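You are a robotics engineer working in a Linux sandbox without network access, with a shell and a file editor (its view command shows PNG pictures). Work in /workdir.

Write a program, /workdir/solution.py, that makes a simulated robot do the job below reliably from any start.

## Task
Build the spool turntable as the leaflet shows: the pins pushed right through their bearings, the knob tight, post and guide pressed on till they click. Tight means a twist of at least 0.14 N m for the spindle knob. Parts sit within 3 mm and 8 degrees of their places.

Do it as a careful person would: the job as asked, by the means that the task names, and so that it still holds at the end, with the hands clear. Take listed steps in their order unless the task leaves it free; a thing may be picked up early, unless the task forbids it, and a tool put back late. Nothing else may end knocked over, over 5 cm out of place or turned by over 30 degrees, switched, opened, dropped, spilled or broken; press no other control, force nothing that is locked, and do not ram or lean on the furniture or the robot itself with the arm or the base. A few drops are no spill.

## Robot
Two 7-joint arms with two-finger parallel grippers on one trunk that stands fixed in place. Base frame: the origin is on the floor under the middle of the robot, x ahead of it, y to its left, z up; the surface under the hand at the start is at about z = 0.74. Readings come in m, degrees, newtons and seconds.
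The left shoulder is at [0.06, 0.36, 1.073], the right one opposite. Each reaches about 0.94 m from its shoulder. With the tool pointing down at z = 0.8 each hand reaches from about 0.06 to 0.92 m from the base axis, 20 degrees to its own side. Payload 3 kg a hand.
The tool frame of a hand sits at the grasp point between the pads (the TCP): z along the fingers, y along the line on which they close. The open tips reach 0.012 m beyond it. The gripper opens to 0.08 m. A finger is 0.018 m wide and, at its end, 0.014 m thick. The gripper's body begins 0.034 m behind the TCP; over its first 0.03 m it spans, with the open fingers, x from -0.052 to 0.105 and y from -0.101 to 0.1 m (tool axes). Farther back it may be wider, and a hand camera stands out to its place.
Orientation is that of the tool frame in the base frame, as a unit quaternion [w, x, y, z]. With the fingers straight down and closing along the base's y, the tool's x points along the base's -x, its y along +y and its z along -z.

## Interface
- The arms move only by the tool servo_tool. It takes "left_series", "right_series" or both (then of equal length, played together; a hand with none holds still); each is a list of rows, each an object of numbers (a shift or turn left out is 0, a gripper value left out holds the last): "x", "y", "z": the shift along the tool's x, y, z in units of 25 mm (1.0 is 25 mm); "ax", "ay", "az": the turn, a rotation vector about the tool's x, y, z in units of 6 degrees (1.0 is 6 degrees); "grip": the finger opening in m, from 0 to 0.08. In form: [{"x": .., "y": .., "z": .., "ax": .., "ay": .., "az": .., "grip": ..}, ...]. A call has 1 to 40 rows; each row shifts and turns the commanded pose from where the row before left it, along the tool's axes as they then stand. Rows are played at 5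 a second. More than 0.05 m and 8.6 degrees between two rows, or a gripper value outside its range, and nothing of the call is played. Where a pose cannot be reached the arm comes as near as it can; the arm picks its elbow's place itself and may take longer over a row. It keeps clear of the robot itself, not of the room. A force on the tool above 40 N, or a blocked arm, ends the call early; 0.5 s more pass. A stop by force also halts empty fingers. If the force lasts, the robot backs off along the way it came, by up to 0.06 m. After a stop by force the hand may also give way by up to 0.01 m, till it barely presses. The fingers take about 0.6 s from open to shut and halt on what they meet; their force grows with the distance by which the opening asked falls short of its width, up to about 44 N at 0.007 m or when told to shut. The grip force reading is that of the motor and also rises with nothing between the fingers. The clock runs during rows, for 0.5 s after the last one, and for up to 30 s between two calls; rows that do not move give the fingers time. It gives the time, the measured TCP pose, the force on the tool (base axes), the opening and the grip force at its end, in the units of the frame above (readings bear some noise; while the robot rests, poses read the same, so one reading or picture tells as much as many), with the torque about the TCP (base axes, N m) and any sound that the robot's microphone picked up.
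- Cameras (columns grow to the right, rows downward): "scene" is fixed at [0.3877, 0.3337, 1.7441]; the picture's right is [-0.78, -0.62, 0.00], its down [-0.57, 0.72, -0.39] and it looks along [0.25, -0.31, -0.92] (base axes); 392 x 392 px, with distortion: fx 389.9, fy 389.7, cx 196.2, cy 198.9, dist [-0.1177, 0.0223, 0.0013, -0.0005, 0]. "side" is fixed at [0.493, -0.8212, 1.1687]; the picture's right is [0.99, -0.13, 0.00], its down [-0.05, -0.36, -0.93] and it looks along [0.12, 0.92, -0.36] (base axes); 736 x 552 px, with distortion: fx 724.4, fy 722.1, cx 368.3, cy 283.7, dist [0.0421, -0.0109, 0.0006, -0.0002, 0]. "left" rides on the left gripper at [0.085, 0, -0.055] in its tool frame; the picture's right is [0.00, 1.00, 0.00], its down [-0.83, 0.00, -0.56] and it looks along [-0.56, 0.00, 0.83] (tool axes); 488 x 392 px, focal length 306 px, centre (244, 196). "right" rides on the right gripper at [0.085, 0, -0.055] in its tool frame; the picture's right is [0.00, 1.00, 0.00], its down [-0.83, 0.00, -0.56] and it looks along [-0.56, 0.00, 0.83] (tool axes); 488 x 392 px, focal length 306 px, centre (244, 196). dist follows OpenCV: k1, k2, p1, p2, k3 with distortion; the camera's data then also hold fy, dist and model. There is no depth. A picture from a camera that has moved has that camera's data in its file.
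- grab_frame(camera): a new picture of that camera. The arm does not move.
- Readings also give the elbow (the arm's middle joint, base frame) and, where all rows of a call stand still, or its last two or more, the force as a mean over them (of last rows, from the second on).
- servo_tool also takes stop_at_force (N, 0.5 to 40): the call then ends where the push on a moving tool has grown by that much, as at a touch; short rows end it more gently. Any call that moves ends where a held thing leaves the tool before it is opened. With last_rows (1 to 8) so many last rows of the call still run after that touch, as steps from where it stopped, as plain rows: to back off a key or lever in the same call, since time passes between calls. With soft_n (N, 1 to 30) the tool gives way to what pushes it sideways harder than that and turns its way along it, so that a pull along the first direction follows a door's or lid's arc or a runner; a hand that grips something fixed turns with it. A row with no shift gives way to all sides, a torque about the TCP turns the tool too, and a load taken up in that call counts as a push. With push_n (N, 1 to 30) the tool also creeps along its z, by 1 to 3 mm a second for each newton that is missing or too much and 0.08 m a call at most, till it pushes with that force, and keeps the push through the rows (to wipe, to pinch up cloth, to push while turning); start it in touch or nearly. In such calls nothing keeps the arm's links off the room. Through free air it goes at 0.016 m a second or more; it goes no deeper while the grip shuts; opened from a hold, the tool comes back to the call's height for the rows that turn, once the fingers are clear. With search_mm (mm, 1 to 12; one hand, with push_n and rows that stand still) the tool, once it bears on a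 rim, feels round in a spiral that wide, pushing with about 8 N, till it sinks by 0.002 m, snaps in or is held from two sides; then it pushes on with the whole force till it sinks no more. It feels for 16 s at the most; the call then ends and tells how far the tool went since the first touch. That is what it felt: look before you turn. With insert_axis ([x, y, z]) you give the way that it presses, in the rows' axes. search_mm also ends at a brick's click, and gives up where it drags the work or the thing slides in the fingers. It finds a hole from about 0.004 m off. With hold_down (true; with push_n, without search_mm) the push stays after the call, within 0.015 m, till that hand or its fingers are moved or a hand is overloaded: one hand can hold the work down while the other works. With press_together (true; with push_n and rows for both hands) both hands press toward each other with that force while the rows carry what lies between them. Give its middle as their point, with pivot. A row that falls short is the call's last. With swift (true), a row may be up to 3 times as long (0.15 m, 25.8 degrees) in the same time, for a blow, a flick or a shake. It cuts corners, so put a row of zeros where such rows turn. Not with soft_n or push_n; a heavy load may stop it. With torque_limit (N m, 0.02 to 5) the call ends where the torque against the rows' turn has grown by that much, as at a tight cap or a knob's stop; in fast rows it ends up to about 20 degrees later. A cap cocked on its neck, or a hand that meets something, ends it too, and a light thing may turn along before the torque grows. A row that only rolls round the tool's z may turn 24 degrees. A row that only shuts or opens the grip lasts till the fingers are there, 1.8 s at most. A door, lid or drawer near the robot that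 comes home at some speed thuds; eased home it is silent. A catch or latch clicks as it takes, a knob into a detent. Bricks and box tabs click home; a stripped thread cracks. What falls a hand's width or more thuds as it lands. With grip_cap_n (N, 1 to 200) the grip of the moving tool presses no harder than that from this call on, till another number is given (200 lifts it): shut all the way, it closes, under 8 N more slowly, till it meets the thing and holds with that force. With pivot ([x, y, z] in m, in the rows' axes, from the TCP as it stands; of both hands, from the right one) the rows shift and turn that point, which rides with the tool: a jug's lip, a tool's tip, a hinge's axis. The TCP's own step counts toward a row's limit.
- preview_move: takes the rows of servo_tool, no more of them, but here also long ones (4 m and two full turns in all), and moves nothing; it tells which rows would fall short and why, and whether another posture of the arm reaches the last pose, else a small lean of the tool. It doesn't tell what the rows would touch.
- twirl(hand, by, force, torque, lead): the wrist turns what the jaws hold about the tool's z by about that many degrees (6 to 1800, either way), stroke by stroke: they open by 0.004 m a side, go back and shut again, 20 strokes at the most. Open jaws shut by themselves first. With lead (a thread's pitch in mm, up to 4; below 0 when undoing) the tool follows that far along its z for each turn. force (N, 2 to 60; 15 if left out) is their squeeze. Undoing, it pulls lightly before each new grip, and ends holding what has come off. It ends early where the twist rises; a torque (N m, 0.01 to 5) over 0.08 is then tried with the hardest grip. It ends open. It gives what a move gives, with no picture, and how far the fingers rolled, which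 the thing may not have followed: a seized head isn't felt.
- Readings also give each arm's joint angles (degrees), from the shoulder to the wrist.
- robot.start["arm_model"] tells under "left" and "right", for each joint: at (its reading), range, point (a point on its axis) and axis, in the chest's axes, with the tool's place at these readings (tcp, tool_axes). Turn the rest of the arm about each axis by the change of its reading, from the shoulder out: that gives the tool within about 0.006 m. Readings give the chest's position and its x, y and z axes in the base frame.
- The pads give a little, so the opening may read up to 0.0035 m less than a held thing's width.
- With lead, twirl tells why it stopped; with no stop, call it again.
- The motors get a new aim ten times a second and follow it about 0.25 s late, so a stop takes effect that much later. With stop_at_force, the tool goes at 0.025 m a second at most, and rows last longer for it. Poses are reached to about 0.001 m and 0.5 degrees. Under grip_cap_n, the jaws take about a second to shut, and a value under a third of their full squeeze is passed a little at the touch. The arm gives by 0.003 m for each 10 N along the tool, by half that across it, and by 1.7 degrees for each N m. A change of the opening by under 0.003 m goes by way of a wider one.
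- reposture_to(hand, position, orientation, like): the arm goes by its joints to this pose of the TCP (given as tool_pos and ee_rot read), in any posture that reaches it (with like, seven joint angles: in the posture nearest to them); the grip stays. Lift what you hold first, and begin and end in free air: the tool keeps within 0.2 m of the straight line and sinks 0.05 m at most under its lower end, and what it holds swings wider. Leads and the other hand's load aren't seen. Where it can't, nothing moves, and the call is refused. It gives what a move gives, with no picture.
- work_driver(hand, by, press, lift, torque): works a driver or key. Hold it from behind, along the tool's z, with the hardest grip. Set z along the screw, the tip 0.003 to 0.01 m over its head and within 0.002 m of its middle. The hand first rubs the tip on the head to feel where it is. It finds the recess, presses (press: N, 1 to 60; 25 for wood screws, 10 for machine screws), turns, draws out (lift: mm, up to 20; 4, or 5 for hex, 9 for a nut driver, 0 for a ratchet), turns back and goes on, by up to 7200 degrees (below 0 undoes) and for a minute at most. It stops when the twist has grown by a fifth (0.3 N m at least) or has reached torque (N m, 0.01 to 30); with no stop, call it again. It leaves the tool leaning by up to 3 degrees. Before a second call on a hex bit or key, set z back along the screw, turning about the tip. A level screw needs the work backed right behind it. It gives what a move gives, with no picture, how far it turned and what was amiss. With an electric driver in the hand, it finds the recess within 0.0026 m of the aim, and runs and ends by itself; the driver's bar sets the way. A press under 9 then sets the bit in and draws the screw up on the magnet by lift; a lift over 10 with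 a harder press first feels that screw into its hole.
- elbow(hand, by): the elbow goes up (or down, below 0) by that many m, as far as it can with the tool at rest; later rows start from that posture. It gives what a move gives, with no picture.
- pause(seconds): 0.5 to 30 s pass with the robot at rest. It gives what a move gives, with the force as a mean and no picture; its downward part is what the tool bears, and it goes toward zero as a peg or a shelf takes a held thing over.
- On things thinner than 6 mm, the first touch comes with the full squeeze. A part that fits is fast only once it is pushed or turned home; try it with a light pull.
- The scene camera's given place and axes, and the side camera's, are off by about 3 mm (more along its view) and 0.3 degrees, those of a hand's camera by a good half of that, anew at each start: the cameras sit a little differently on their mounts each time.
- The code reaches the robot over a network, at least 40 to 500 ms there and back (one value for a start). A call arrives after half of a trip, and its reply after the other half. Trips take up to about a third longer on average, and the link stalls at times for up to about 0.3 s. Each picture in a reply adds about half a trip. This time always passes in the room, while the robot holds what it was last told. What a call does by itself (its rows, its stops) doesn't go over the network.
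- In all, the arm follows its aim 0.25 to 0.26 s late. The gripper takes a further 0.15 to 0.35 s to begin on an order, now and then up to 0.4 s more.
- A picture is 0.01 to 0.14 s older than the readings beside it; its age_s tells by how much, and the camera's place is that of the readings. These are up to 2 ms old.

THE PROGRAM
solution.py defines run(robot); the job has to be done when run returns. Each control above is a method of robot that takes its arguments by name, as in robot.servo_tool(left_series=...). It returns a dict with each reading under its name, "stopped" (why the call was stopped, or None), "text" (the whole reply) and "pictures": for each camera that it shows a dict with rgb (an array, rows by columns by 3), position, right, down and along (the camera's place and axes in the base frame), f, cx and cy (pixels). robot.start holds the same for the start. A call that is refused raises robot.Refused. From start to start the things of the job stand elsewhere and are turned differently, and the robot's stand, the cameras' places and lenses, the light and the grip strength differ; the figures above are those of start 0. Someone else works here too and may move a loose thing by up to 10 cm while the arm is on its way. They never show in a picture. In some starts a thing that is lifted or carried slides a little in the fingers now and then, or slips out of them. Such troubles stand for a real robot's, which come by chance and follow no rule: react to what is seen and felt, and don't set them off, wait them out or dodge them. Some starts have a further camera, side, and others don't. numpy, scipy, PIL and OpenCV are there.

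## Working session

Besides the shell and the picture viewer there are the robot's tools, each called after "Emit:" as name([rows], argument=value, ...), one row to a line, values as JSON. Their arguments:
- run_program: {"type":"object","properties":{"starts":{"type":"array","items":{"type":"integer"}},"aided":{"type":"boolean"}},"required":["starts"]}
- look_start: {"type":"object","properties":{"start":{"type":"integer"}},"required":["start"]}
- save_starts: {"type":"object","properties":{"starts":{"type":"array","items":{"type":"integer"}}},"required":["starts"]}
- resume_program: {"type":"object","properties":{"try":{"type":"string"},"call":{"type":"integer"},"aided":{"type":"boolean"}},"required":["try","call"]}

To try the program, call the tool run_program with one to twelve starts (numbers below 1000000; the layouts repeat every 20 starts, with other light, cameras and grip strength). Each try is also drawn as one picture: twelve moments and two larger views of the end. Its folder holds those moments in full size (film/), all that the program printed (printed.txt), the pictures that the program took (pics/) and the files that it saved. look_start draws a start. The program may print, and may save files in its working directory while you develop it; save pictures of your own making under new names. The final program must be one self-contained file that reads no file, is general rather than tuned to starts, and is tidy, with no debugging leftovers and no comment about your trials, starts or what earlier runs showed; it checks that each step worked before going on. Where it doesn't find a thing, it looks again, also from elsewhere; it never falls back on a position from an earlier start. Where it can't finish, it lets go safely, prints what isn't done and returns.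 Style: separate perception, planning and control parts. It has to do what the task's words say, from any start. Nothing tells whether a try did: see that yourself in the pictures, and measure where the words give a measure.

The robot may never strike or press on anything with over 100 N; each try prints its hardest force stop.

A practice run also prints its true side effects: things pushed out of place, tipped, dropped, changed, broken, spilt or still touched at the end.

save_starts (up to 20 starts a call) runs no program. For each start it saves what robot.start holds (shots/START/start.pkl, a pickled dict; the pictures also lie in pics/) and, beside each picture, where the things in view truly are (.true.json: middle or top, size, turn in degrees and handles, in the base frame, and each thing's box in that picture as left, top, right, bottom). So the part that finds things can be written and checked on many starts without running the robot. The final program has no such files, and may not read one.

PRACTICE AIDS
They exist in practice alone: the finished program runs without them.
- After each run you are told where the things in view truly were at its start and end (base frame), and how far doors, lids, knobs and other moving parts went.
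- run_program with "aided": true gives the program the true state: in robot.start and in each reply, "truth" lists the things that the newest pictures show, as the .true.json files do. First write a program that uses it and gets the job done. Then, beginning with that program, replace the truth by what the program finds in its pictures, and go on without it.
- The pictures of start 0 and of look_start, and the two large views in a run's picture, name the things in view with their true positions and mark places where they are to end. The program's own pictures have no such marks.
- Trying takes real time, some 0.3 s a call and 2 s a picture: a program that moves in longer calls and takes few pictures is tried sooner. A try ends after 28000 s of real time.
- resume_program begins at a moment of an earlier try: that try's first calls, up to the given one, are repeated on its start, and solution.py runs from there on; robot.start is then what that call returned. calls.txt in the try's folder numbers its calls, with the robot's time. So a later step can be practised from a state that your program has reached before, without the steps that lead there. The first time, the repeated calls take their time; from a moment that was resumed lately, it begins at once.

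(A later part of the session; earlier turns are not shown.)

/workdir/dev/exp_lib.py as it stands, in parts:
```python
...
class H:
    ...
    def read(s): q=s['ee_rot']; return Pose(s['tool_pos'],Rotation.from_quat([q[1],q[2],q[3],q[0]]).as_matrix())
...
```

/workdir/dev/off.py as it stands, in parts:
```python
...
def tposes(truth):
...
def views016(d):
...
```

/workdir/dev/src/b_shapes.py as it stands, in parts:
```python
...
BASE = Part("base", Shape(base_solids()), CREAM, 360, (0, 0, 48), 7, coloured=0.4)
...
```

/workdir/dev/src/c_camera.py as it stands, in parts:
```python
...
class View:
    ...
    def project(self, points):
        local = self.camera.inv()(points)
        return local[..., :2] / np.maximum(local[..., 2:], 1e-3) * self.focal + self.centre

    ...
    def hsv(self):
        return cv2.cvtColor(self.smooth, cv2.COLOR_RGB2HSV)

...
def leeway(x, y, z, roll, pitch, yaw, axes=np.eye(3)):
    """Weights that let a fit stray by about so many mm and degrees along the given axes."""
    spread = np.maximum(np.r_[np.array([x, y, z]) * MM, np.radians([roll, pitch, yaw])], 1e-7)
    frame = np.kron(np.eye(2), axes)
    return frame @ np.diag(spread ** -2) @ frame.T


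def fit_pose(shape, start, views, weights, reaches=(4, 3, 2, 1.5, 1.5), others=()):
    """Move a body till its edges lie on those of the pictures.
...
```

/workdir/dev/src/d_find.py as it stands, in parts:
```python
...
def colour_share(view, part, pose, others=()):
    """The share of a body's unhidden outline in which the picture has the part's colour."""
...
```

```bash
cd /workdir; cat dev/src/b_shapes.py dev/src/c_camera.py
```

```text
# ======================================================================================
# The kit and the gripper (mm). A part's frame lies on the floor under it, with z up.
# ======================================================================================

FORK_ANGLES = (60, 180, 300)
FORK_RADIUS = 52.1
AXLE_HEIGHT = 22.0
DISC_TOP = 7.7
SOCKET_RADIUS = 122.05
SPINDLE_TOP = 64.6


def base_solids():
    solids = [Tube(77.9, 0, DISC_TOP, rims=(1,)),
              Wire((77, -15.85, DISC_TOP), (131, -15.85, DISC_TOP)),
              Wire((77, 15.85, DISC_TOP), (131, 15.85, DISC_TOP)),
              Wire((138, -10, DISC_TOP), (138, 10, DISC_TOP)),
              Tube(10.85, DISC_TOP, 20.8, 5.2, through=(SOCKET_RADIUS, 0, 0)),
              Tube(8.85, DISC_TOP, 30.4), Tube(3.8, 30.4, 63.7)]
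    fork = []
    for side in (-1, 1):
        low, high = sorted((FORK_RADIUS + side * 4.1, FORK_RADIUS + side * 10.37))
        fork += [Tube(7.35, low, high, 4.8, through=(0, 0, AXLE_HEIGHT), axis=X),
                 Box((low, high), (-6.35, 6.35), (DISC_TOP, 17)),
                 Box((FORK_RADIUS - 4, FORK_RADIUS + 4), (side * 10, side * 12.45),
                     (DISC_TOP, 15.4))]
    return solids + [solid for angle in FORK_ANGLES for solid in placed(fork, at(yaw=angle))]


def around(solids, step):
    return [solid for angle in range(0, 360, step) for solid in placed(solids, at(yaw=angle))]


@dataclass(frozen=True)
class Colour:
    hue: float
    spread: float
    palest: float
    richest: float = 1.0


CREAM, GREY = Colour(42, 15, 0.09, 0.4), Colour(0, 180, 0.0, 0.2)
RED, ORANGE, YELLOW = Colour(-2, 13, 0.3), Colour(22, 9, 0.4), Colour(44, 9, 0.45)
GREEN, TEAL = Colour(131, 20, 0.25), Colour(188, 15, 0.3)


@dataclass(frozen=True)
class Part:
    """A kind of part, as it stands or lies: how it looks and how it is taken."""
    name: str
    shape: Shape
    colour: Colour
    period: float           # it looks the same after so many degrees about z; 0 if round
    grip_point: tuple       # where the TCP goes
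    width: float            # what the jaws read when they hold it
    grip_step: float = 15   # degrees between the ways round that the jaws can take it
    grip_phase: float = 0
    coloured: float = 0.6   # the least share of its outline that shows its colour


BEARING_SOLIDS = [Tube(10.85, -3.5, 3.5, 4.25), Tube(9.3, -3.5, 3.5, 5.7)]
BASE = Part("base", Shape(base_solids()), CREAM, 360, (0, 0, 48), 7, coloured=0.4)
ROLLER = Part("upright bearing", Shape(placed(BEARING_SOLIDS, Pose(11 * MM * Z, turn(X, 90)))),
              GREY, 180, (0, 0, 22), 6.8, 180, coloured=0.3)
BEARING = Part("flat bearing", Shape(placed(BEARING_SOLIDS, at(z=3.5))),
               RED, 0, (0, 0, 13), 21.5, coloured=0.08)
PIN = Part("pin", Shape([Box((-6.65, 6.65), (-6.65, 6.65), (0.35, 13.65)),
                         Tube(3.8, 6.65, 27, through=(0, 0, 7), axis=X)]),
           YELLOW, 360, (-3, 0, 14.5), 13.3, 180)
PLATTER = Part("platter", Shape([Tube(80, 0, 4.8, 43, rims=(1,)), Tube(17.9, 4.8, 13, 5.5, rims=()),
                                 Tube(17.9, 13, 20, 12.3, rims=(1,))]
                                + around([Wire((18, y, 4.8), (42, y, 4.8)) for y in (-4, 4)], 60)),
               TEAL, 60, (0, 0, 21), 35.4, 60, 30)
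COLLAR = Part("collar", Shape([Tube(25.5, 0.3, 13.7, 18.8)]), ORANGE, 0, (0, 0, 15), 50.4)
KNOB = Part("knob", Shape([Tube(13.1, 0, 12.9, 4.15)]
                          + around([Box((12.6, 14.8), (-2.7, 2.7), (0, 12.9))], 45)),
            GREEN, 45, (0, 0, 15.5), 28.8, 45, 22.5)
POST = Part("post", Shape([Tube(7.5, 13.3, 49.8), Tube(5, 49.8, 61.8), Tube(5, 1.2, 13.3)]),
            GREY, 0, (0, 0, 44), 14.1)
GUIDE = Part("guide", Shape([Tube(9.4, 0.2, 16.6),
                             Tube(8.85, -3.85, 3.85, 4.6, through=(0, 0, 23.3), axis=X)]),
             RED, 180, (0, 0, 17), 17.9)


def pad_edges(opening):
    """The straight edges of the finger pads that a hand's camera sees, in the tool frame."""
    wires = []
    for side in (-1, 1):
        def y(outward):
            return side * (opening / MM / 2 + outward)
        wires += [Wire((8.83, y(0.5), 9.1), (8.83, y(5), 9.1)),
                  Wire((8.83, y(5), 9.1), (8.83, y(9.4), 9.1)),
                  Wire((8.83, y(9.4), 9.1), (8.83, y(9.4), -5.8)),
                  Wire((8.83, y(14.3), 9.1), (8.83, y(14.3), -5.8)),
                  Wire((-8.83, y(0), -5.83), (-8.83, y(8), -5.83)),
                  Wire((-8.83, y(0.1), -5.8), (-8.83, y(0.1), 0))]
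    return wires


def finger_shape(opening):
    """The fingers as solids that hide what lies behind them, in the tool frame."""
    half, solids = opening / MM / 2, []
    for side in (-1, 1):
        solids.append(Box((-8.8, 8.8), (side * half, side * (half + 14.3)), (-6, 9.3)))
        solids.append(Box((-5.5, 5.5), (side * half, side * (half + 14.3)), (9, 12)))
        for step in range(4):
            solids.append(Box((-9.3 - step / 2, 9.3 + step / 2),
                              (side * (half + 7.5 + 2.3 * step), side * (half + 17.5 + 3 * step)),
                              (-6 - 4.5 * step, -10.5 - 4.5 * step)))
    return Shape(solids)


# ======================================================================================
# Perception: cameras and edge fitting
# ======================================================================================

LOOK = unit(np.array([-0.085, 0, 0.125]))
NOMINAL_MOUNT = Pose((0.085, 0, -0.055), np.array([Y, np.cross(LOOK, Y), LOOK]).T)
DIRECTIONS = 8


def stated_camera(picture):
    axes = np.array([picture["right"], picture["down"], picture["along"]], float).T
    return Pose(picture["position"], Rotation.from_matrix(axes).as_matrix())


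class View:
    """One picture from a hand's camera, with the pose of the tool when it was taken."""

    def __init__(self, picture, opening, mount=NOMINAL_MOUNT, cast=1.0):
        self.rgb = np.asarray(picture["rgb"])
        self.focal = float(picture["f"])
        self.centre = np.array([picture["cx"], picture["cy"]]) - 0.5
        self.size = np.array(self.rgb.shape[1::-1])
        self.tool = stated_camera(picture) @ NOMINAL_MOUNT.inv()
        self.mount, self.opening = mount, opening
        self.fingers = finger_shape(opening)
        self.smooth = cv2.GaussianBlur((self.rgb / cast).astype(np.float32), (0, 0), 0.6)

    @property
    def camera(self):
        return self.tool @ self.mount

    def project(self, points):
        local = self.camera.inv()(points)
        return local[..., :2] / np.maximum(local[..., 2:], 1e-3) * self.focal + self.centre

    def rays(self, pixels):
        flat = (np.asarray(pixels) - self.centre) / self.focal
        return flat @ self.camera.R[:, :2].T + self.camera.z

    def on_level(self, pixels, height):
        """The points at that height which show at the pixels."""
        eye, rays = self.camera.p, self.rays(pixels)
        return eye + rays * (height - eye[2]) / np.minimum(rays[..., 2:], -1e-3)

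    def hsv(self):
        return cv2.cvtColor(self.smooth, cv2.COLOR_RGB2HSV)

    def mask(self, colour):
        hue, richness, light = np.moveaxis(self.hsv, 2, 0)
        return ((np.abs(wrap(hue - colour.hue)) <= colour.spread) & (light > 12)
                & (richness >= colour.palest) & (richness <= colour.richest))

    def covered(self, pixels, shape, pose, grow=0.0):
        """Which of the pixels a body covers."""
        back, eye = pose.inv(), self.camera.p
        return shape.hides(back(eye + self.rays(pixels)), back(eye), grow)

    def shows(self, points, others=()):
        """Which points are in the picture and behind neither the fingers nor other bodies."""
        pixels, eye = self.project(points), self.camera.p
        seen = (pixels > 4).all(1) & (pixels < self.size - 5).all(1)
        for shape, pose, grow in [(self.fingers, self.tool, 0.3 * MM)] + [
                (shape, pose, -SKIN) for shape, pose in others]:
            back = pose.inv()
            seen[seen] = ~shape.hides(back(points[seen]), back(eye), grow)
        return seen

    def visible_edges(self, shape, pose, others=()):
        """Edge points of a body that the picture shows: place, pixel and the edge's normal."""
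        eye = pose.inv()(self.camera.p)
        points, tangents = shape.edges(eye)
        keep = ~shape.hides(points, eye)
        keep[keep] = self.shows(pose(points[keep]), others)
        places = pose(points[keep])
        pixels = self.project(places)
        along = unit(self.project(pose(points[keep] + 1e-4 * tangents[keep])) - pixels)
        return places, pixels, np.c_[-along[:, 1], along[:, 0]]

    def nearest_edges(self, pixels, normals, reach):
        """How far along each normal the picture has an edge (pixels), and how strong it is."""
        steps = np.arange(-reach - 1.5, reach + 1.51, 0.5)
        across = pixels[:, None] + steps[None, :, None] * normals[:, None]
        along = np.c_[-normals[:, 1], normals[:, 0]][:, None]
        profile = 0
        for offset in (-0.8, 0, 0.8):
            grid = (across + offset * along).astype(np.float32)
            profile = profile + cv2.remap(self.smooth, grid[..., 0], grid[..., 1],
                                          cv2.INTER_CUBIC, borderMode=cv2.BORDER_REPLICATE) / 3
        slope = np.linalg.norm(profile[:, 2:] - profile[:, :-2], axis=2)
        before, middle, after, steps = slope[:, :-2], slope[:, 1:-1], slope[:, 2:], steps[2:-2]
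        merit = ((middle >= after) & (middle > before)) * np.sqrt(middle) * np.exp(
            -0.5 * (steps / (0.7 * reach)) ** 2)
        best = np.arange(len(pixels)), merit.argmax(1)
        a, b, c = before[best], middle[best], after[best]
        found = merit[best] > 0
        offset = steps[best[1]] + 0.25 * (a - c) / np.minimum(a - 2 * b + c, -1e-6)
        return np.where(found, offset, 0), b * found

    def edge_maps(self):
        """For each direction, how clearly every pixel lies on an edge across it (0 to 1)."""
        dx = cv2.Sobel(self.smooth, -1, 1, 0, scale=0.125)
        dy = cv2.Sobel(self.smooth, -1, 0, 1, scale=0.125)
        whole = np.sqrt((dx ** 2 + dy ** 2).sum(2)) + 1e-3
        maps = []
        for a in np.arange(DIRECTIONS) * np.pi / DIRECTIONS:
            slope = np.linalg.norm(np.cos(a) * dx + np.sin(a) * dy, axis=2)
            maps.append((slope / whole) ** 4 * slope ** 2 / (slope ** 2 + 8.0 ** 2))
        return np.array(maps, np.float32)

    def edge_merit(self, pixels, normals, reach):
        """For each edge point and each shift within reach, how clearly it lies on a like edge."""
        span = np.arange(-reach, reach + 1)
        which = np.round(np.arctan2(normals[:, 1], normals[:, 0]) / np.pi * DIRECTIONS)
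        cells = np.round(pixels).astype(int)
        columns = np.clip(cells[:, 0, None] + span, 0, self.size[0] - 1)
        rows = np.clip(cells[:, 1, None] + span, 0, self.size[1] - 1)
        return self.edge_maps[which.astype(int)[:, None, None] % DIRECTIONS,
                              rows[:, :, None], columns[:, None, :]]

    def best_shift(self, pixels, normals, reach):
        """The shift in the picture that lays edge points on edges best, and how well."""
        merit = self.edge_merit(pixels, normals, reach).mean(0)
        row, column = np.unravel_index(merit.argmax(), merit.shape)
        return np.array([column, row], float) - reach, float(merit.max())


def leeway(x, y, z, roll, pitch, yaw, axes=np.eye(3)):
    """Weights that let a fit stray by about so many mm and degrees along the given axes."""
    spread = np.maximum(np.r_[np.array([x, y, z]) * MM, np.radians([roll, pitch, yaw])], 1e-7)
    frame = np.kron(np.eye(2), axes)
    return frame @ np.diag(spread ** -2) @ frame.T


def fit_pose(shape, start, views, weights, reaches=(4, 3, 2, 1.5, 1.5), others=()):
    """Move a body till its edges lie on those of the pictures.

    Gives the pose and the share of the visible edge points that found an edge.
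    """
    pose, support = start, 0.0
    for reach in reaches:
        rows, gaps, strengths = [], [], []
        for view in views:
            places, pixels, normals = view.visible_edges(shape, pose, others)
            if len(places) < 8:
                continue
            gap, strength = view.nearest_edges(pixels, normals, reach)
            local = view.camera.inv()(places)
            pull = np.c_[normals, -(normals * local[:, :2]).sum(1) / local[:, 2]]
            pull = (pull * view.focal / local[:, 2:]) @ view.camera.R.T
            rows.append(np.c_[pull, np.cross(places - pose.p, pull)])
            gaps.append(gap)
            strengths.append(strength)
        if not rows:
            return pose, 0.0
        rows, gaps, strengths = np.vstack(rows), np.concatenate(gaps), np.concatenate(strengths)
        home = np.r_[start.p - pose.p, rotvec(start.R @ pose.R.T)]
        step = np.zeros(6)
        for _ in range(6):
            trust = np.clip((strengths - 2) / 15, 0, 1) / (
                1 + ((gaps - rows @ step) / (0.25 * reach)) ** 2)
            step = np.linalg.solve(rows.T @ (rows * trust[:, None]) + weights,
                                   rows.T @ (trust * gaps) + weights @ home)
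        pose = pose.nudged(step)
        support = float(np.mean((np.abs(gaps - rows @ step) < 0.8) & (strengths > 4)))
    return pose, support


def colour_cast(view):
    """The camera's tint, from the pale things in its picture."""
    pixels = view.smooth.reshape(-1, 3)
    light = pixels.mean(1)
    pale = (light > np.median(light)) & (np.ptp(pixels, axis=1) < 0.3 * light)
    return np.median(pixels[pale] / light[pale, None], axis=0) if pale.any() else 1.0


def find_mount(views):
    """Where the camera really sits on its gripper, from where its pictures show the pads."""
    lens = Pose(NOMINAL_MOUNT.p)
    pads = Shape(placed(pad_edges(views[0].opening), lens.inv()))
    own = [copy.copy(view) for view in views]
    for view in own:
        view.tool, view.mount, view.fingers = Pose(), NOMINAL_MOUNT, pads
    starts = []
    for view in own:
        tries = []
        for depth in np.arange(-8, 8.1, 1.0) * MM:
            pose = lens.shifted(depth * unit(-lens.p))
            _, pixels, normals = view.visible_edges(pads, pose)
            shift, merit = view.best_shift(pixels, normals, 28)
            tries.append((merit, pose.shifted(NOMINAL_MOUNT.R[:, :2] @ shift * 0.093 / view.focal)))
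        starts.append(max(tries, key=lambda t: t[0])[1])
    weights = leeway(3, 3, 3, 0.1, 0.1, 0.2, NOMINAL_MOUNT.R)
    pose, support = max((fit_pose(pads, start, own, weights, (3, 2, 1.5, 1.5)) for start in starts),
                        key=lambda fit: fit[1])
    return lens @ pose.inv() @ NOMINAL_MOUNT, support
```

```bash
cd /workdir; cat dev/src/d_find.py dev/off.py dev/t_det.py
```

```text
# ======================================================================================
# Perception: finding things
# ======================================================================================

@dataclass
class Sighting:
    pose: Pose
    score: float


def colour_share(view, part, pose, others=()):
    """The share of a body's unhidden outline in which the picture has the part's colour."""
    corners = view.project(pose(part.shape.points))
    low, high = np.clip([corners.min(0), corners.max(0)], 0, view.size - 1)
    pixels = np.stack(np.meshgrid(*np.linspace(low, high, 24).T), -1).reshape(-1, 2)
    inside = view.covered(pixels, part.shape, pose, -0.5 * MM)
    for shape, place in [(view.fingers, view.tool), *others]:
        inside &= ~view.covered(pixels, shape, place)
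    columns, rows = np.round(pixels[inside]).astype(int).T
    return float(view.mask(part.colour)[rows, columns].mean()) if inside.sum() > 10 else 0.0


def rate(view, part, pose):
    """How well a picture bears out a part that lies in the open at this pose (0 to 1)."""
    _, pixels, normals = view.visible_edges(part.shape, pose)
    if len(pixels) < 15 or colour_share(view, part, pose) < part.coloured:
        return 0.0
    gaps, strengths = view.nearest_edges(pixels, normals, 1.5)
    found = pixels + gaps[:, None] * normals
    clear = np.sqrt(view.edge_merit(found, normals, 0)[:, 0, 0])
    in_sight = view.shows(pose(part.shape.points)).mean()
    return float(np.mean(clear * (np.abs(gaps) < 1) * (strengths > 0)) * min(1, in_sight / 0.8))


def slide_onto_edges(view, part, pose, reach):
    """The level shift of a part that lays its edges on those of the picture best."""
    _, pixels, normals = view.visible_edges(part.shape, pose)
    if len(pixels) < 15:
        return Sighting(pose, 0.0)
    shift, merit = view.best_shift(pixels, normals, reach)
    middle = pose(part.shape.solids[0].pose.p)
    return Sighting(pose.shifted(view.on_level(view.project(middle) + shift, middle[2]) - middle),
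                    merit)


def best(sightings):
    return max(sightings, key=lambda sighting: sighting.score)


def distinct(sightings, apart=12 * MM):
    kept = []
    for sighting in sorted(sightings, key=lambda sighting: -sighting.score):
        if all(sighting.pose.gap(other.pose)[0] > apart for other in kept):
            kept.append(sighting)
    return kept


def detect(view, part, floor, wanted):
    """All places in a picture that look like the part, best first. wanted(point) narrows them."""
    tile = 25
    marks = view.mask(part.colour)
    if part.colour == GREY:
        marks &= view.edge_maps.max(0) > 0.4
    if part.colour != CREAM:
        marks = cv2.dilate(cv2.medianBlur(marks.astype(np.uint8), 3), np.ones((tile, tile)))
    marks = cv2.morphologyEx(marks.astype(np.uint8), cv2.MORPH_CLOSE, np.ones((tile, tile)))
    seeds = np.argwhere(marks[tile // 2::tile, tile // 2::tile])[:, ::-1] * tile + tile // 2
    middle = part.shape.solids[0].pose.p
    rough_yaws = range(0, part.period, 20) if part.grip_step == 180 else [0]
    rough = [best(slide_onto_edges(view, part, Pose(spot - middle, turn(Z, yaw)), tile // 2 + 1)
                  for yaw in rough_yaws)
             for spot in view.on_level(seeds, floor + middle[2]) if wanted(spot)]
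    span = np.hypot(*part.shape.points[:, :2].T).max()
    yaws = np.arange(0, max(part.period, 1), min(np.degrees(5 * MM / span), 7.5))
    found = []
    for guess in distinct(rough)[:2 if span > 0.05 else 14]:
        pose = slide_onto_edges(view, part, guess.pose, 6).pose
        pose = best(slide_onto_edges(view, part, pose @ at(yaw=yaw), 3) for yaw in yaws).pose
        pose, _ = fit_pose(part.shape, pose, [view], leeway(5, 5, 2, 0, 0, 8 * bool(part.period)),
                           (3, 2, 1.5))
        if wanted(pose.p):
            found.append(Sighting(pose, rate(view, part, pose)))
    return distinct(found)


def clutter(view, part, pose):
    """Points on the floor where the picture shows the edge of something other than the part."""
    light = np.log(cv2.medianBlur(view.rgb, 5).mean(2, dtype=np.float32) + 10)
    light = cv2.GaussianBlur(light, (0, 0), 1)
    slope = np.hypot(cv2.Sobel(light, -1, 1, 0), cv2.Sobel(light, -1, 0, 1)) / 8
    pixels = np.argwhere(slope[::2, ::2] > 0.05)[:, ::-1] * 2
    pixels = pixels[~view.covered(pixels, part.shape, pose, 2.5 * MM)
                    & ~view.covered(pixels, view.fingers, view.tool, 3 * MM)]
    return view.on_level(pixels, pose.p[2] + 4 * MM)


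def stereo_points(first, second):
    """Corners of one picture, placed in space by where a like picture shows them."""
    greys = [view.smooth.mean(2) for view in (first, second)]
    patch = np.stack(np.meshgrid(np.arange(-4, 5), np.arange(-4, 5)), -1).reshape(-1, 2)

    def patches(grey, pixels):
        grid = (pixels[:, None] + patch).astype(np.float32)
        values = cv2.remap(grey, grid[..., 0], grid[..., 1], cv2.INTER_LINEAR)
        return unit(values - values.mean(1, keepdims=True))

    points = []
    for corner in cv2.goodFeaturesToTrack(greys[0], 900, 0.01, 4):
        line = first.camera.p + first.rays(corner) / np.linspace(1.2, 6, 500)[:, None]
        likeness = patches(greys[1], second.project(line)) @ patches(greys[0], corner)[0]
        if likeness.max() > 0.88:
            points.append(line[likeness.argmax()])
    return np.reshape(points, (-1, 3))


class Leaflet:
    """The sheet that leans behind the work, with the room under it, as an obstacle."""

    def __init__(self, points):
        self.origin = points.mean(0)
        normal = np.linalg.svd(points - self.origin)[2][2]
        self.normal = normal * np.sign(normal[2])
        self.across = unit(np.cross(Z, self.normal))
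        spread = (points - self.origin) @ self.across
        self.ends = np.percentile(spread, (1, 99)) + np.array([-0.035, 0.035])

    def clearance(self, points):
        offsets = np.atleast_2d(points) - self.origin
        spread = offsets @ self.across
        return float(np.max([offsets @ self.normal, self.ends[0] - spread, spread - self.ends[1]],
                            axis=0).min())


def find_leaflet(views, table):
    """The leaning plane that holds most of what stands out above the table, if there is one."""
    points = np.vstack([stereo_points(*pair) for pair in zip(views, views[1:])])
    points = points[points[:, 2] > table + 0.02]
    sheet = points[:0]
    for yaw, lean in itertools.product(range(-50, 51, 2), range(20, 41, 4)):
        depths = points @ (turn(Z, yaw) @ turn(Y, lean) @ X)
        near = np.abs(depths[:, None] - depths) < 5 * MM
        if len(points) and near.sum(1).max() > len(sheet):
            sheet = points[near[near.sum(1).argmax()]]
    return Leaflet(sheet) if len(sheet) >= 30 else None
import glob,os,pickle,time,sys
for _f in sorted(glob.glob('/workdir/dev/src/*.py')): exec(compile(open(_f).read(),_f,'exec'))
np.set_printoptions(suppress=True,linewidth=200,precision=2)
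def tposes(truth):
    T={}
    for t in truth:
        n=t['name'].split()[-1]
        if 'yaw' not in t: continue
        c=np.array(t['centre']); Rz=turn(Z,t['yaw']); foot=np.r_[c[:2],t['foot_top_z'][0]]
        if n=='base': P=Pose(foot-Rz@[.030,0,0],Rz)
        elif n=='pin': P=Pose(c+Rz@[.0105,0,-.007],Rz@turn(Z,180))
        elif n=='bearing': n='roller' if t['tilt']>45 else 'bearing'; P=Pose(c-[0,0,.011 if n=='roller' else .0035],Rz)
        elif n=='knob': P=Pose(foot,turn(Z,t['yaw']+9))
        else: P=Pose(foot,Rz)
        T.setdefault(n,[]).append(P)
    return T
PARTS=dict(base=BASE,roller=ROLLER,bearing=BEARING,pin=PIN,platter=PLATTER,collar=COLLAR,knob=KNOB,post=POST,guide=GUIDE)
def views016(d):
    fs=sorted(glob.glob(d+'/*.pkl')); out={}; T={}
    for i,f in enumerate(fs):
        p,mp,mR,w,tr=pickle.load(open(f,'rb')); n=f.split('/')[-1][4:-4]
        if n in('sl0','sr0'):
            cast=colour_cast(View(p,w)); _,mp,mR,_,_=pickle.load(open(fs[i+2],'rb'))
        for t in tr: T[(t['name'],tuple(t['centre']))]=t
        out[n]=View(p,w,Pose(mp,mR),cast)
    return out,tposes(T.values())
exec(open('/workdir/dev/off.py').read())
from collections import defaultdict
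from multiprocessing import Pool
def job(d):
    V,T=views016(d); res=[]
    t=time.time(); lf=find_leaflet([V['sl1'],V['sl2']],0.74); L=T.get('leaflet',[Pose()])[0]
    corners=L(np.array([[-.21,-.0965,0],[.21,-.0965,0]]))
    msg=f"{d[-2:]} leaflet t={time.time()-t:.1f} n={lf.normal} corner depth {((corners-lf.origin)@lf.normal/MM).round()} ends {((np.sort((corners-lf.origin)@lf.across)-lf.ends)/MM).round()}"
    wanted=lambda p:0.25<p[0]<0.95 and abs(p[1])<0.7 and lf.clearance(p)>0
    for k in (sys.argv[1:] or PARTS):
        for n in (['sr0','sr3'] if k in('platter','collar','knob') else ['sl2'] if k=='base' else ['sl0','sl3'])+['c_'+dict(roller='bearing',bearing='flat').get(k,k)]:
            if n not in V: continue
            v=V[n]; t=time.time(); S=detect(v,PARTS[k],0.743,wanted); t=time.time()-t
            tp=[]
            for P in T.get(k,[]):
                m=[s for s in S if s.pose.gap(P)[0]<0.012]
                S=[s for s in S if s.pose.gap(P)[0]>=0.012]
                if v.shows(P(PARTS[k].shape.points)).all(): tp.append((m[0].score if m else 0, abs(wrap(m[0].pose.yaw-P.yaw,PARTS[k].period or 1)) if m else 0))
            res.append((k,n[0],d[-2:]+n,tp,S[0].score if S else 0,t))
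    return msg,res
R=defaultdict(list)
for msg,res in Pool(2).map(job,sorted(glob.glob('runs/016_*'))):
    if not sys.argv[1:]: print(msg)
    for r in res: R[r[:2]].append(r[2:])
for k,rs in R.items():
    tp=sorted((round(s,2),r[0]) for r in rs for s,y in r[1]); fp=sorted(((round(r[2],2),r[0]) for r in rs),reverse=True)
    print(k,len(tp),'low',tp[:3],'med',tp[len(tp)//2][0],'fp',fp[:3],'yaw',round(max(y for r in rs for s,y in r[1])),'t',round(max(r[3] for r in rs),1))
```

```bash
cd /workdir; cat dev/exp_lib.py; cat dev/mk.sh dev/lg.sh dev/mont.py; cat solution.py | tail -80; ls runs/016_start20 | head -40
```

```text
import pickle,sys,time
np.set_printoptions(suppress=True,linewidth=200,precision=1)
DOWN=np.diag([-1.,1,-1])
def down(yaw=0,pitch=0): return turn(Z,yaw)@turn(Y,-pitch)@DOWN
LOG=None
def log(*a):
    global LOG
    LOG=LOG or open('log.txt','w'); print(*a,file=LOG,flush=True)
class H:
    n=0
    def __init__(s,robot,h,state): s.r,s.h,s.st=robot,h,state; s.mount=NOMINAL_MOUNT; s.bias=np.zeros(3); s.aim=s.read()
    def __getitem__(s,k): return s.st['last'][s.h+'_'+k]
    def read(s): q=s['ee_rot']; return Pose(s['tool_pos'],Rotation.from_quat([q[1],q[2],q[3],q[0]]).as_matrix())
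    def pose(s): return s.read().shifted(s.bias)
    def note(s,r):
        s.st['last']=r
        x=[l for l in r['text'].split('\n') if not l.startswith(('left_','right_','chest','time_s','left joints','right joints','stops so far'))]
        if x: log('   >>',x)
    def servo(s,rows,**k):
        for i in range(0,len(rows),40):
            r=s.r.servo_tool(**{s.h+'_series':rows[i:i+40]},**k); s.note(r)
            if r['stopped']: break
        if r['stopped'] or 'push_n' in k or 'soft_n' in k: s.aim=s.read()
        return r
    def go(s,T,step=0.04,grip=None,still=0,free=True,quiet=True,**k):
        t=T.shifted(-s.bias); d,a=s.aim.gap(t); n=max(1,int(np.ceil(max(d/step,a/8)))); rows=[]; prev=s.aim
        for i in range(n):
            nx=s.aim.toward(t,(i+1)/n); e=prev.inv()@nx; prev=nx
            rows.append(dict(zip(('x','y','z','ax','ay','az'),map(float,np.r_[e.p/0.025,np.degrees(rotvec(e.R))/6]))))
        if grip is not None: rows[0]['grip']=grip
        s.aim=t; r=s.servo(rows+[{}]*still,**k); m=s.pose()
        if free and not k and not r['stopped']:
            g=min(1,0.3+d/0.15); s.aim=Pose(s.aim.p+g*(s.read().p-s.aim.p),s.aim.toward(s.read(),0.3).R)
        if quiet: return r
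        log('go',s.h,T.p/MM,'err',(m.p-T.p)/MM,np.degrees(rotvec(m.R@T.R.T)),'F',r.get(s.h+'_mean force',s['wrist_force']),'t',r['time_s'])
        return r
    def grip(s,w,**k): s.servo([dict(grip=w)],**k); log('grip',w,s['width'],s['grasp_force'])
    def look(s,name=''):
        r=s.r.grab_frame(camera=s.h); p=r['pictures'][s.h]; H.n+=1; f=f'{H.n:03d}_{name}'
        cv2.imwrite(f+'.png',p['rgb'][:,:,::-1]); v=View(p,s.mount,s['width']); pickle.dump((p,s.mount.p,s.mount.R,s['width'],r.get('truth')),open(f+'.pkl','wb'))
        s.bias=v.tool.p-s.read().p; s.truth=r.get('truth'); return v
    def show(s,*names):
        for t in s.truth:
            if any(n in t['name'] for n in names): log('   truth',t['name'],t['centre'],t['yaw'],t['tilt'],t['foot_top_z'])
def setup(robot):
    st=dict(last=robot.start); L,R=H(robot,'left',st),H(robot,'right',st)
    return L,R
def tposes(truth):
    T={}
    for t in truth:
        n=t['name'].split()[-1]
        if 'yaw' not in t: continue
        c=np.array(t['centre']); Rz=turn(Z,t['yaw']); foot=np.r_[c[:2],t['foot_top_z'][0]]
        if n=='base': P=Pose(foot-Rz@[.030,0,0],Rz)
        elif n=='pin': P=Pose(c+Rz@[.0105,0,0],Rz@turn(Y,-90))
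        elif n=='bearing': P=Pose(c,Rz@turn(X,t['tilt'])); n='bearing' if t['tilt']>45 else 'flat'
        elif n=='knob': P=Pose(foot,turn(Z,t['yaw']+9))
        else: P=Pose(foot,Rz)
        T.setdefault(n,[]).append(P)
    return T
def refit(h,name,P,w=(4,4,1,.01,.01,3),others=(),v=None):
    v=v or h.look(name); Q,s=fit_pose(SHAPES[name],P,[v],leeway(*w),(8,5,3,2,1.5,1.5),others)
    log('fit',name,Q.p/MM,'d',(Q.p-P.p)/MM,np.degrees(rotvec(Q.R@P.R.T)),round(s,2)); return Q
def calib(h):
    v=h.look('cal'); h.mount,s=find_mount([v]); log('mount',(h.mount.p-NOMINAL_MOUNT.p)/MM,s)
def swingto(h,p,y0,y1,pitch=0,**k):
    n=int(abs(y1-y0)//150)+1; a=h.pose().p
    for i in range(n): h.go(Pose(a+(np.array(p)-a)*(i+1)/n,down(y0+(y1-y0)*(i+1)/n,pitch)),**k)
def up(z): return np.array([0,0,z*MM])
def rel(h,d,step=0.001,**k): return h.go(h.aim.shifted(h.bias+np.array(d)*MM),step,free=False,**k)
def state(h,tag=''): r=h.st['last']; log('   st',tag,h.pose().p/MM,'yaw',round(heading(-h.pose().x),1),'F',r.get(h.h+'_mean force',h['wrist_force']),'T',h['torque'],'w',h['width'],'t',r['time_s'])

def tbase(h,v=None,others=()):
    v=v or h.look('base'); B=tposes(h.truth)['base'][0]; return refit(h,'base',B,(4,4,2,.01,.01,3),v=v,others=others)
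#!/bin/bash
# mk.sh: experiment build; the script body comes on stdin
cd /workdir/dev; cat src/a_geometry.py src/b_shapes.py src/c_camera.py exp_lib.py - > ../solution.py; python3 -m py_compile ../solution.py
#!/bin/bash
sed -E 's/^go (left|right) \[[^]]*\]//; s/\] \[[^]]*\] F/] F/; s/ t [0-9.]+$//; s/  +/ /g' $1/log.txt | cut -c1-${2:-260}
import sys,cv2,numpy as np,os
# mont.py out cols scale [crop=x0,y0,x1,y1] files...
out,cols,sc=sys.argv[1],int(sys.argv[2]),float(sys.argv[3]); fs=sys.argv[4:]; crop=None
if fs[0].startswith('crop='): crop=list(map(int,fs[0][5:].split(','))); fs=fs[1:]
ims=[]
for f in fs:
    im=cv2.imread(f)
    if crop: im=im[crop[1]:crop[3],crop[0]:crop[2]]
    im=cv2.resize(im,None,fx=sc,fy=sc,interpolation=cv2.INTER_CUBIC if sc>=1 else cv2.INTER_AREA)
    cv2.putText(im,os.path.basename(f)[:-4],(4,14),0,0.5,(0,255,255),1); ims.append(im)
H=max(i.shape[0] for i in ims);W=max(i.shape[1] for i in ims)
ims=[cv2.copyMakeBorder(i,0,H-i.shape[0],0,W-i.shape[1],0) for i in ims]
while len(ims)%cols: ims.append(np.zeros_like(ims[0]))
cv2.imwrite(out,np.vstack([np.hstack(ims[i:i+cols]) for i in range(0,len(ims),cols)]))
    def pose(s): return s.read().shifted(s.bias)
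    def note(s,r):
        s.st['last']=r
        x=[l for l in r['text'].split('\n') if not l.startswith(('left_','right_','chest','time_s','left joints','right joints','stops so far'))]
        if x: log('   >>',x)
    def servo(s,rows,**k):
        for i in range(0,len(rows),40):
            r=s.r.servo_tool(**{s.h+'_series':rows[i:i+40]},**k); s.note(r)
            if r['stopped']: break
        if r['stopped'] or 'push_n' in k or 'soft_n' in k: s.aim=s.read()
        return r
    def go(s,T,step=0.04,grip=None,still=0,free=True,quiet=True,**k):
        t=T.shifted(-s.bias); d,a=s.aim.gap(t); n=max(1,int(np.ceil(max(d/step,a/8)))); rows=[]; prev=s.aim
        for i in range(n):
            nx=s.aim.toward(t,(i+1)/n); e=prev.inv()@nx; prev=nx
            rows.append(dict(zip(('x','y','z','ax','ay','az'),map(float,np.r_[e.p/0.025,np.degrees(rotvec(e.R))/6]))))
        if grip is not None: rows[0]['grip']=grip
        s.aim=t; r=s.servo(rows+[{}]*still,**k); m=s.pose()
        if free and not k and not r['stopped']:
            g=min(1,0.3+d/0.15); s.aim=Pose(s.aim.p+g*(s.read().p-s.aim.p),s.aim.toward(s.read(),0.3).R)
        if quiet: return r
        log('go',s.h,T.p/MM,'err',(m.p-T.p)/MM,np.degrees(rotvec(m.R@T.R.T)),'F',r.get(s.h+'_mean force',s['wrist_force']),'t',r['time_s'])
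        return r
    def grip(s,w,**k): s.servo([dict(grip=w)],**k); log('grip',w,s['width'],s['grasp_force'])
    def look(s,name=''):
        r=s.r.grab_frame(camera=s.h); p=r['pictures'][s.h]; H.n+=1; f=f'{H.n:03d}_{name}'
        cv2.imwrite(f+'.png',p['rgb'][:,:,::-1]); v=View(p,s.mount,s['width']); pickle.dump((p,s.mount.p,s.mount.R,s['width'],r.get('truth')),open(f+'.pkl','wb'))
        s.bias=v.tool.p-s.read().p; s.truth=r.get('truth'); return v
    def show(s,*names):
        for t in s.truth:
            if any(n in t['name'] for n in names): log('   truth',t['name'],t['centre'],t['yaw'],t['tilt'],t['foot_top_z'])
def setup(robot):
    st=dict(last=robot.start); L,R=H(robot,'left',st),H(robot,'right',st)
    return L,R
def tposes(truth):
    T={}
    for t in truth:
        n=t['name'].split()[-1]
        if 'yaw' not in t: continue
        c=np.array(t['centre']); Rz=turn(Z,t['yaw']); foot=np.r_[c[:2],t['foot_top_z'][0]]
        if n=='base': P=Pose(foot-Rz@[.030,0,0],Rz)
        elif n=='pin': P=Pose(c+Rz@[.0105,0,0],Rz@turn(Y,-90))
        elif n=='bearing': P=Pose(c,Rz@turn(X,t['tilt'])); n='bearing' if t['tilt']>45 else 'flat'
        elif n=='knob': P=Pose(foot,turn(Z,t['yaw']+9))
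        else: P=Pose(foot,Rz)
        T.setdefault(n,[]).append(P)
    return T
def refit(h,name,P,w=(4,4,1,.01,.01,3),others=(),v=None):
    v=v or h.look(name); Q,s=fit_pose(SHAPES[name],P,[v],leeway(*w),(8,5,3,2,1.5,1.5),others)
    log('fit',name,Q.p/MM,'d',(Q.p-P.p)/MM,np.degrees(rotvec(Q.R@P.R.T)),round(s,2)); return Q
def calib(h):
    v=h.look('cal'); h.mount,s=find_mount([v]); log('mount',(h.mount.p-NOMINAL_MOUNT.p)/MM,s)
def swingto(h,p,y0,y1,pitch=0,**k):
    n=int(abs(y1-y0)//150)+1; a=h.pose().p
    for i in range(n): h.go(Pose(a+(np.array(p)-a)*(i+1)/n,down(y0+(y1-y0)*(i+1)/n,pitch)),**k)
def up(z): return np.array([0,0,z*MM])
def rel(h,d,step=0.001,**k): return h.go(h.aim.shifted(h.bias+np.array(d)*MM),step,free=False,**k)
def state(h,tag=''): r=h.st['last']; log('   st',tag,h.pose().p/MM,'yaw',round(heading(-h.pose().x),1),'F',r.get(h.h+'_mean force',h['wrist_force']),'T',h['torque'],'w',h['width'],'t',r['time_s'])

def tbase(h,v=None,others=()):
    v=v or h.look('base'); B=tposes(h.truth)['base'][0]; return refit(h,'base',B,(4,4,2,.01,.01,3),v=v,others=others)
def run(robot):
    L,R=setup(robot); park=lambda s:Pose([0.34,0.54*s,1.04],down(0,10))
    R.go(park(-1)); seen={}
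    def look(h,n):
        v=h.look(n); seen.update(tposes(h.truth)); log(n,h['joint angles'],h['elbow'])
    def close(h,name,i=0,pitch=20,dist=0.16):
        if name not in seen: return
        P=seen[name][i%len(seen[name])]; Rr=down(0,pitch); cam=Pose(R=Rr)@NOMINAL_MOUNT
        ray=unit(cam.z-0.15*cam.y); T=Pose(np.r_[P.p[:2],0.755]-dist*ray-cam.p,Rr)
        h.go(Pose(np.r_[T.p[:2],max(T.p[2],0.88)],Rr)); h.go(T); h.look('c_'+name); h.go(Pose(np.r_[T.p[:2],max(T.p[2],0.88)],Rr))
    for h,s in ((L,1),(R,-1)):
        for k,(x,y,z) in enumerate([(0.42,0.33,1.03),(0.44,0.14,1.03),(0.44,0.02,1.03),(0.58,0.33,1.0)]):
            if k==2 and s<0: continue
            h.go(Pose([x,y*s,z],down(0,10))); look(h,f's{h.h[0]}{k}')
            if k==0: h.mount,_=find_mount([h.look('cal')])
        if s>0:
            close(h,'bearing',0); close(h,'pin',1); close(h,'flat'); close(h,'post',dist=0.2); close(h,'guide'); close(h,'base',dist=0.25)
        else: close(h,'collar'); close(h,'knob'); close(h,'platter',dist=0.2)
        h.go(park(s))
001_sl0.pkl
001_sl0.png
002_cal.pkl
002_cal.png
003_sl1.pkl
003_sl1.png
004_sl2.pkl
004_sl2.png
005_sl3.pkl
005_sl3.png
006_c_bearing.pkl
006_c_bearing.png
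007_c_pin.pkl
007_c_pin.png
008_c_flat.pkl
008_c_flat.png
009_c_post.pkl
009_c_post.png
010_c_guide.pkl
010_c_guide.png
011_c_base.pkl
011_c_base.png
012_sr0.pkl
012_sr0.png
013_cal.pkl
013_cal.png
014_sr1.pkl
014_sr1.png
015_sr3.pkl
015_sr3.png
016_c_collar.pkl
016_c_collar.png
017_c_knob.pkl
017_c_knob.png
018_c_platter.pkl
018_c_platter.png
calls.txt
film
film.png
log.txt
```

View /workdir/start0/pics/000_scene.png

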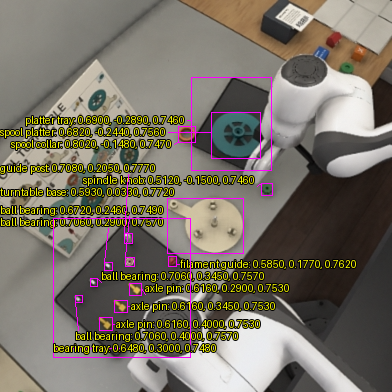

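```bash
cd /workdir; python3 dev/mont.py v/a.png 3 0.9 runs/016_start21/{001_sl0,004_sl2,005_sl3}.png runs/016_start21/*c_base.png runs/016_start27/*c_guide.png runs/016_start34/*c_guide.png
```

```text
(no output)
```

View /workdir/v/a.png

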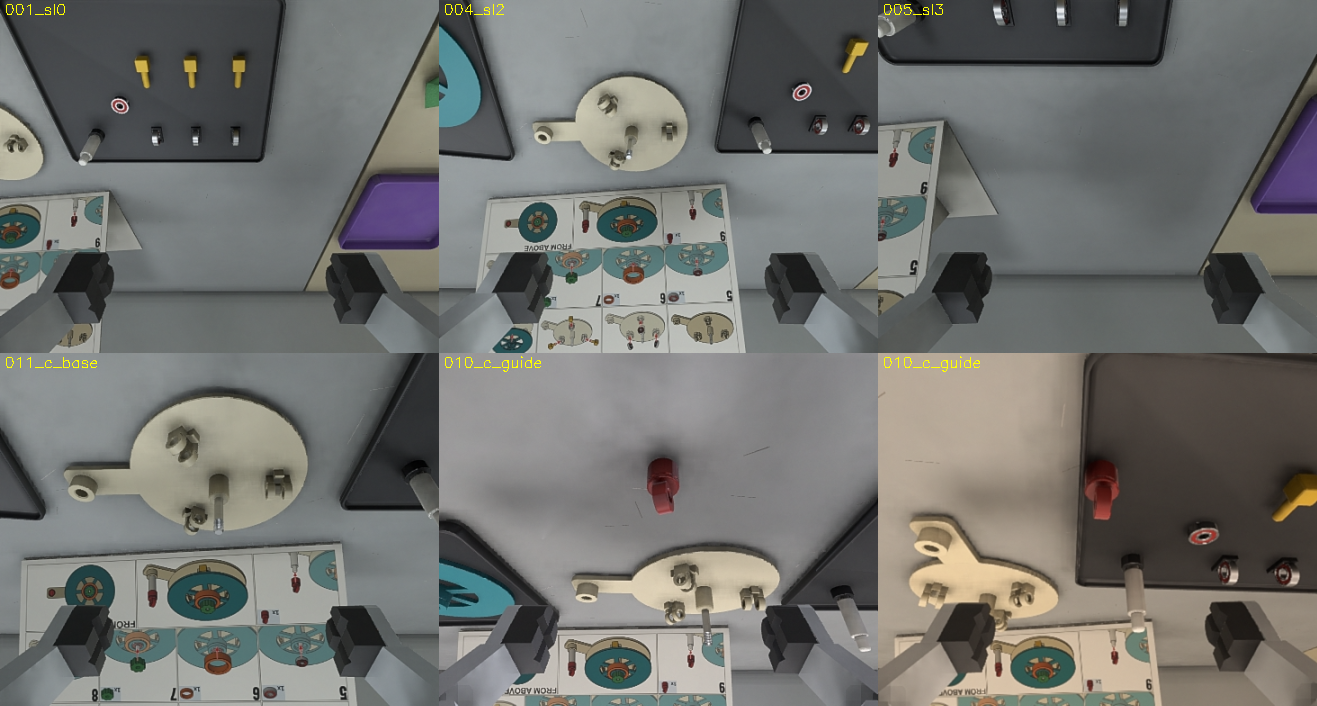

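```bash
cd /workdir; cat > dev/a.py <<'E'
exec(open('/workdir/dev/off.py').read())
for d in sorted(glob.glob('runs/016_*')):
    V,T=views016(d); B=T['base'][0]; s=d[-2:]
    for n in('sl2','c_base'):
        v=V[n]; P,sup=fit_pose(BASE.shape,B,[v],leeway(5,5,2,0,0,3))
        px=v.project(P(np.array([[0.03,0,.0077],[-.015,.03,.0077],[-.015,-.03,.0077],[.065,0,.0077]]))).astype(int); px=np.clip(px,0,v.size-1)
        t=v.project(np.array([[B.p[0]-.15,B.p[1],.74]])).astype(int); t=np.clip(t,0,v.size-1)
        s+=f' | {n} sup {sup:.2f} share {colour_share(v,BASE,P):.2f} hsv {np.median(v.hsv[px[:,1],px[:,0]],0)} table {v.hsv[t[0,1],t[0,0]]}'
    print(s)
E
OMP_NUM_THREADS=1 python3 dev/a.py
```

```text
20 | sl2 sup 0.74 share 0.99 hsv [ 39.23   0.17 136.31] table [16.91  0.33 47.09] | c_base sup 0.80 share 1.00 hsv [ 39.25   0.18 147.51] table [  4.3    0.01 120.12]
21 | sl2 sup 0.84 share 0.99 hsv [ 38.08   0.15 183.86] table [310.82   0.01 146.47] | c_base sup 0.82 share 0.99 hsv [ 38.81   0.16 160.05] table [254.99   0.01 124.91]
22 | sl2 sup 0.84 share 0.99 hsv [ 42.74   0.16 185.63] table [251.81   0.01 126.69] | c_base sup 0.85 share 0.99 hsv [ 41.51   0.15 185.03] table [276.15   0.01 135.13]
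24 | sl2 sup 0.69 share 0.99 hsv [ 40.15   0.17 208.19] table [138.61   0.   140.71] | c_base sup 0.72 share 1.00 hsv [ 42.1    0.18 130.78] table [29.09  0.02 97.99]
26 | sl2 sup 0.74 share 1.00 hsv [ 41.04   0.17 199.89] table [ 40.11   0.18 204.54] | c_base sup 0.80 share 0.99 hsv [ 41.41   0.18 183.28] table [ 32.03   0.03 134.91]
27 | sl2 sup 0.81 share 0.99 hsv [ 41.04   0.18 165.3 ] table [272.3    0.   128.97] | c_base sup 0.84 share 0.99 hsv [ 41.9    0.18 159.9 ] table [351.27   0.01 118.4 ]
29 | sl2 sup 0.79 share 0.99 hsv [ 40.65   0.15 237.45] table [ 11.31   0.01 168.8 ] | c_base sup 0.80 share 0.99 hsv [ 39.25   0.16 196.82] table [ 26.25   0.01 143.68]
30 | sl2 sup 0.84 share 0.99 hsv [ 44.     0.15 174.22] table [321.78   0.    86.32] | c_base sup 0.84 share 0.99 hsv [ 44.85   0.17 139.91] table [199.99   0.01 106.93]
31 | sl2 sup 0.80 share 0.99 hsv [ 39.98   0.15 177.22] table [ 92.01   0.01 123.8 ] | c_base sup 0.79 share 1.00 hsv [ 42.04   0.16 159.12] table [259.31   0.01 133.2 ]
33 | sl2 sup 0.81 share 0.99 hsv [ 47.86   0.12 199.21] table [217.92   0.04 137.04] | c_base sup 0.78 share 0.99 hsv [ 50.03   0.15 133.32] table [199.91   0.03  98.85]
34 | sl2 sup 0.78 share 0.99 hsv [ 43.13   0.17 158.19] table [ 27.7    0.02 118.13] | c_base sup 0.79 share 0.99 hsv [ 43.05   0.18 150.98] table [ 43.25   0.16 160.05]
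36 | sl2 sup 0.70 share 0.99 hsv [ 40.9    0.18 135.41] table [188.44   0.01 101.17] | c_base sup 0.67 share 1.00 hsv [ 40.01   0.18 132.27] table [256.15   0.   100.04]
```

```bash
cd /workdir; cat > dev/a.py <<'E'
exec(open('/workdir/dev/off.py').read())
import json
L={}
for s in range(20):
    tr={}
    for f in glob.glob(f'shots/{s}/pics/*.true.json')+glob.glob(f'shots/{s}/*.true.json'):
        j=json.load(open(f)); j=j if isinstance(j,list) else j.get('things',j)
        for t in j: tr[(t['name'],tuple(t.get('centre',())))]=t
    T=tposes(tr.values()); L[s]={k:[(P.p,P.R) for P in v] for k,v in T.items()}
    f=lambda k:' '.join(f"({P.p[0]*1000:.0f},{P.p[1]*1000:.0f}|{P.yaw:.0f})" for P in sorted(T.get(k,[]),key=lambda P:P.p[1])[:1])
    print(s,*[k[:3]+f(k) for k in('base','post','roller','bearing','pin','guide','leaflet')],[t['foot_top_z'] for t in tr.values() if 'post' in t['name']])
pickle.dump(L,open('dev/layouts.pkl','wb'))
E
OMP_NUM_THREADS=1 python3 dev/a.py; ls runs; grep -l "bearing" runs/00[6-9]*/log.txt runs/01[0-5]*/log.txt
```

```text
0 bas(564,27|12) pos(708,205|-90) rol(706,290|0) bea(672,246|132) pin(606,290|0) gui(585,177|-4) lea [[0.746, 0.809]]
1 bas(571,-14|-89) pos(558,155|-90) rol(556,240|0) bea(510,200|-90) pin(456,240|0) gui(346,124|-9) lea(796,-63|-84) [[0.746, 0.809]]
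2 bas(601,154|-92) pos(636,307|-96) rol(644,391|-6) bea(583,338|84) pin(544,402|-6) gui(492,181|-132) lea(929,174|-75) [[0.746, 0.809]]
3 bas(509,-4|30) pos(521,204|-96) rol(528,289|-6) bea(478,254|-96) pin(428,299|-6) gui(426,179|160) lea(835,98|-85) [[0.746, 0.809]]
4 bas(506,201|-4) pos(651,360|-90) rol(649,445|0) bea(612,398|-36) pin(549,444|0) gui(579,354|77) lea(895,207|-98) [[0.746, 0.809]]
5 bas(638,15|168) pos(658,205|-90) rol(656,290|0) bea(610,250|-90) pin(556,290|0) gui(428,67|-16) lea [[0.746, 0.809]]
6 bas(387,-36|93) pos(507,210|-88) rol(503,295|2) bea(442,227|-165) pin(403,292|2) gui(427,171|16) lea(731,-49|-83) [[0.746, 0.809]]
7 bas(605,6|-93) pos(608,155|-90) rol(606,240|0) bea(549,188|-22) pin(506,240|0) gui(443,-40|-72) lea(857,-141|-87) [[0.746, 0.809]]
8 bas(459,75|92) pos(611,291|-91) rol(611,376|-1) bea(564,337|-91) pin(511,378|-1) gui(428,286|-146) lea(841,18|-82) [[0.746, 0.809]]
9 bas(578,90|-90) pos(609,260|-92) rol(611,345|-2) bea(563,306|-92) pin(511,348|-2) gui(505,195|113) lea(821,165|-98) [[0.746, 0.809]]
10 bas(698,23|-91) pos(709,200|-88) rol(704,284|2) bea(652,223|44) pin(604,281|2) gui(554,35|-31) lea [[0.746, 0.809]]
11 bas(510,176|-139) pos(608,355|-90) rol(607,440|0) bea(560,400|-90) pin(507,440|0) gui(462,354|134) lea(858,175|-109) [[0.746, 0.809]]
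12 bas(649,-1|-177) pos(710,180|-85) rol(701,265|5) bea(658,221|-85) pin(601,255|5) gui(569,197|47) lea [[0.746, 0.809]]
13 bas(629,182|-161) pos(658,355|-90) rol(656,440|0) bea(610,400|-90) pin(556,440|0) gui(435,263|1) lea [[0.746, 0.809]]
14 bas(654,47|-180) pos(574,201|-95) rol(580,285|-5) bea(530,250|-95) pin(480,294|-5) gui(472,172|83) lea(889,58|-80) [[0.746, 0.809]]
15 bas(520,102|-94) pos(531,257|-95) rol(538,341|-5) bea(488,306|-95) pin(438,351|-5) gui(402,283|-37) lea(822,175|-92) [[0.746, 0.809]]
16 bas(527,-21|83) pos(658,205|-90) rol(656,290|0) bea(610,250|-90) pin(556,290|0) gui(538,233|-166) lea [[0.746, 0.809]]
17 bas(593,113|-88) pos(615,265|-89) rol(612,350|1) bea(566,309|-89) pin(512,348|1) gui(420,147|162) lea(871,67|-98) [[0.746, 0.809]]
18 bas(602,-40|90) pos(584,198|-92) rol(586,283|-2) bea(540,224|149) pin(486,286|-2) gui(449,173|-111) lea(860,93|-74) [[0.746, 0.809]]
19 bas(564,139|-76) pos(564,305|-89) rol(561,390|1) bea(515,350|-89) pin(461,389|1) gui(418,308|-116) lea [[0.746, 0.809]]
002_start1
003_start1
004_start3
004_start5
004_start8
004_start9
005_start3
005_start8
006_start3
007_start3
008_start3
009_start3
010_start3
011_start3
012_start3
013_start3
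014_start3
015_start3
016_start20
016_start21
016_start22
016_start24
016_start26
016_start27
016_start29
016_start30
016_start31
016_start33
016_start34
016_start36
runs/006_start3/log.txt
runs/009_start3/log.txt
runs/010_start3/log.txt
runs/012_start3/log.txt
```

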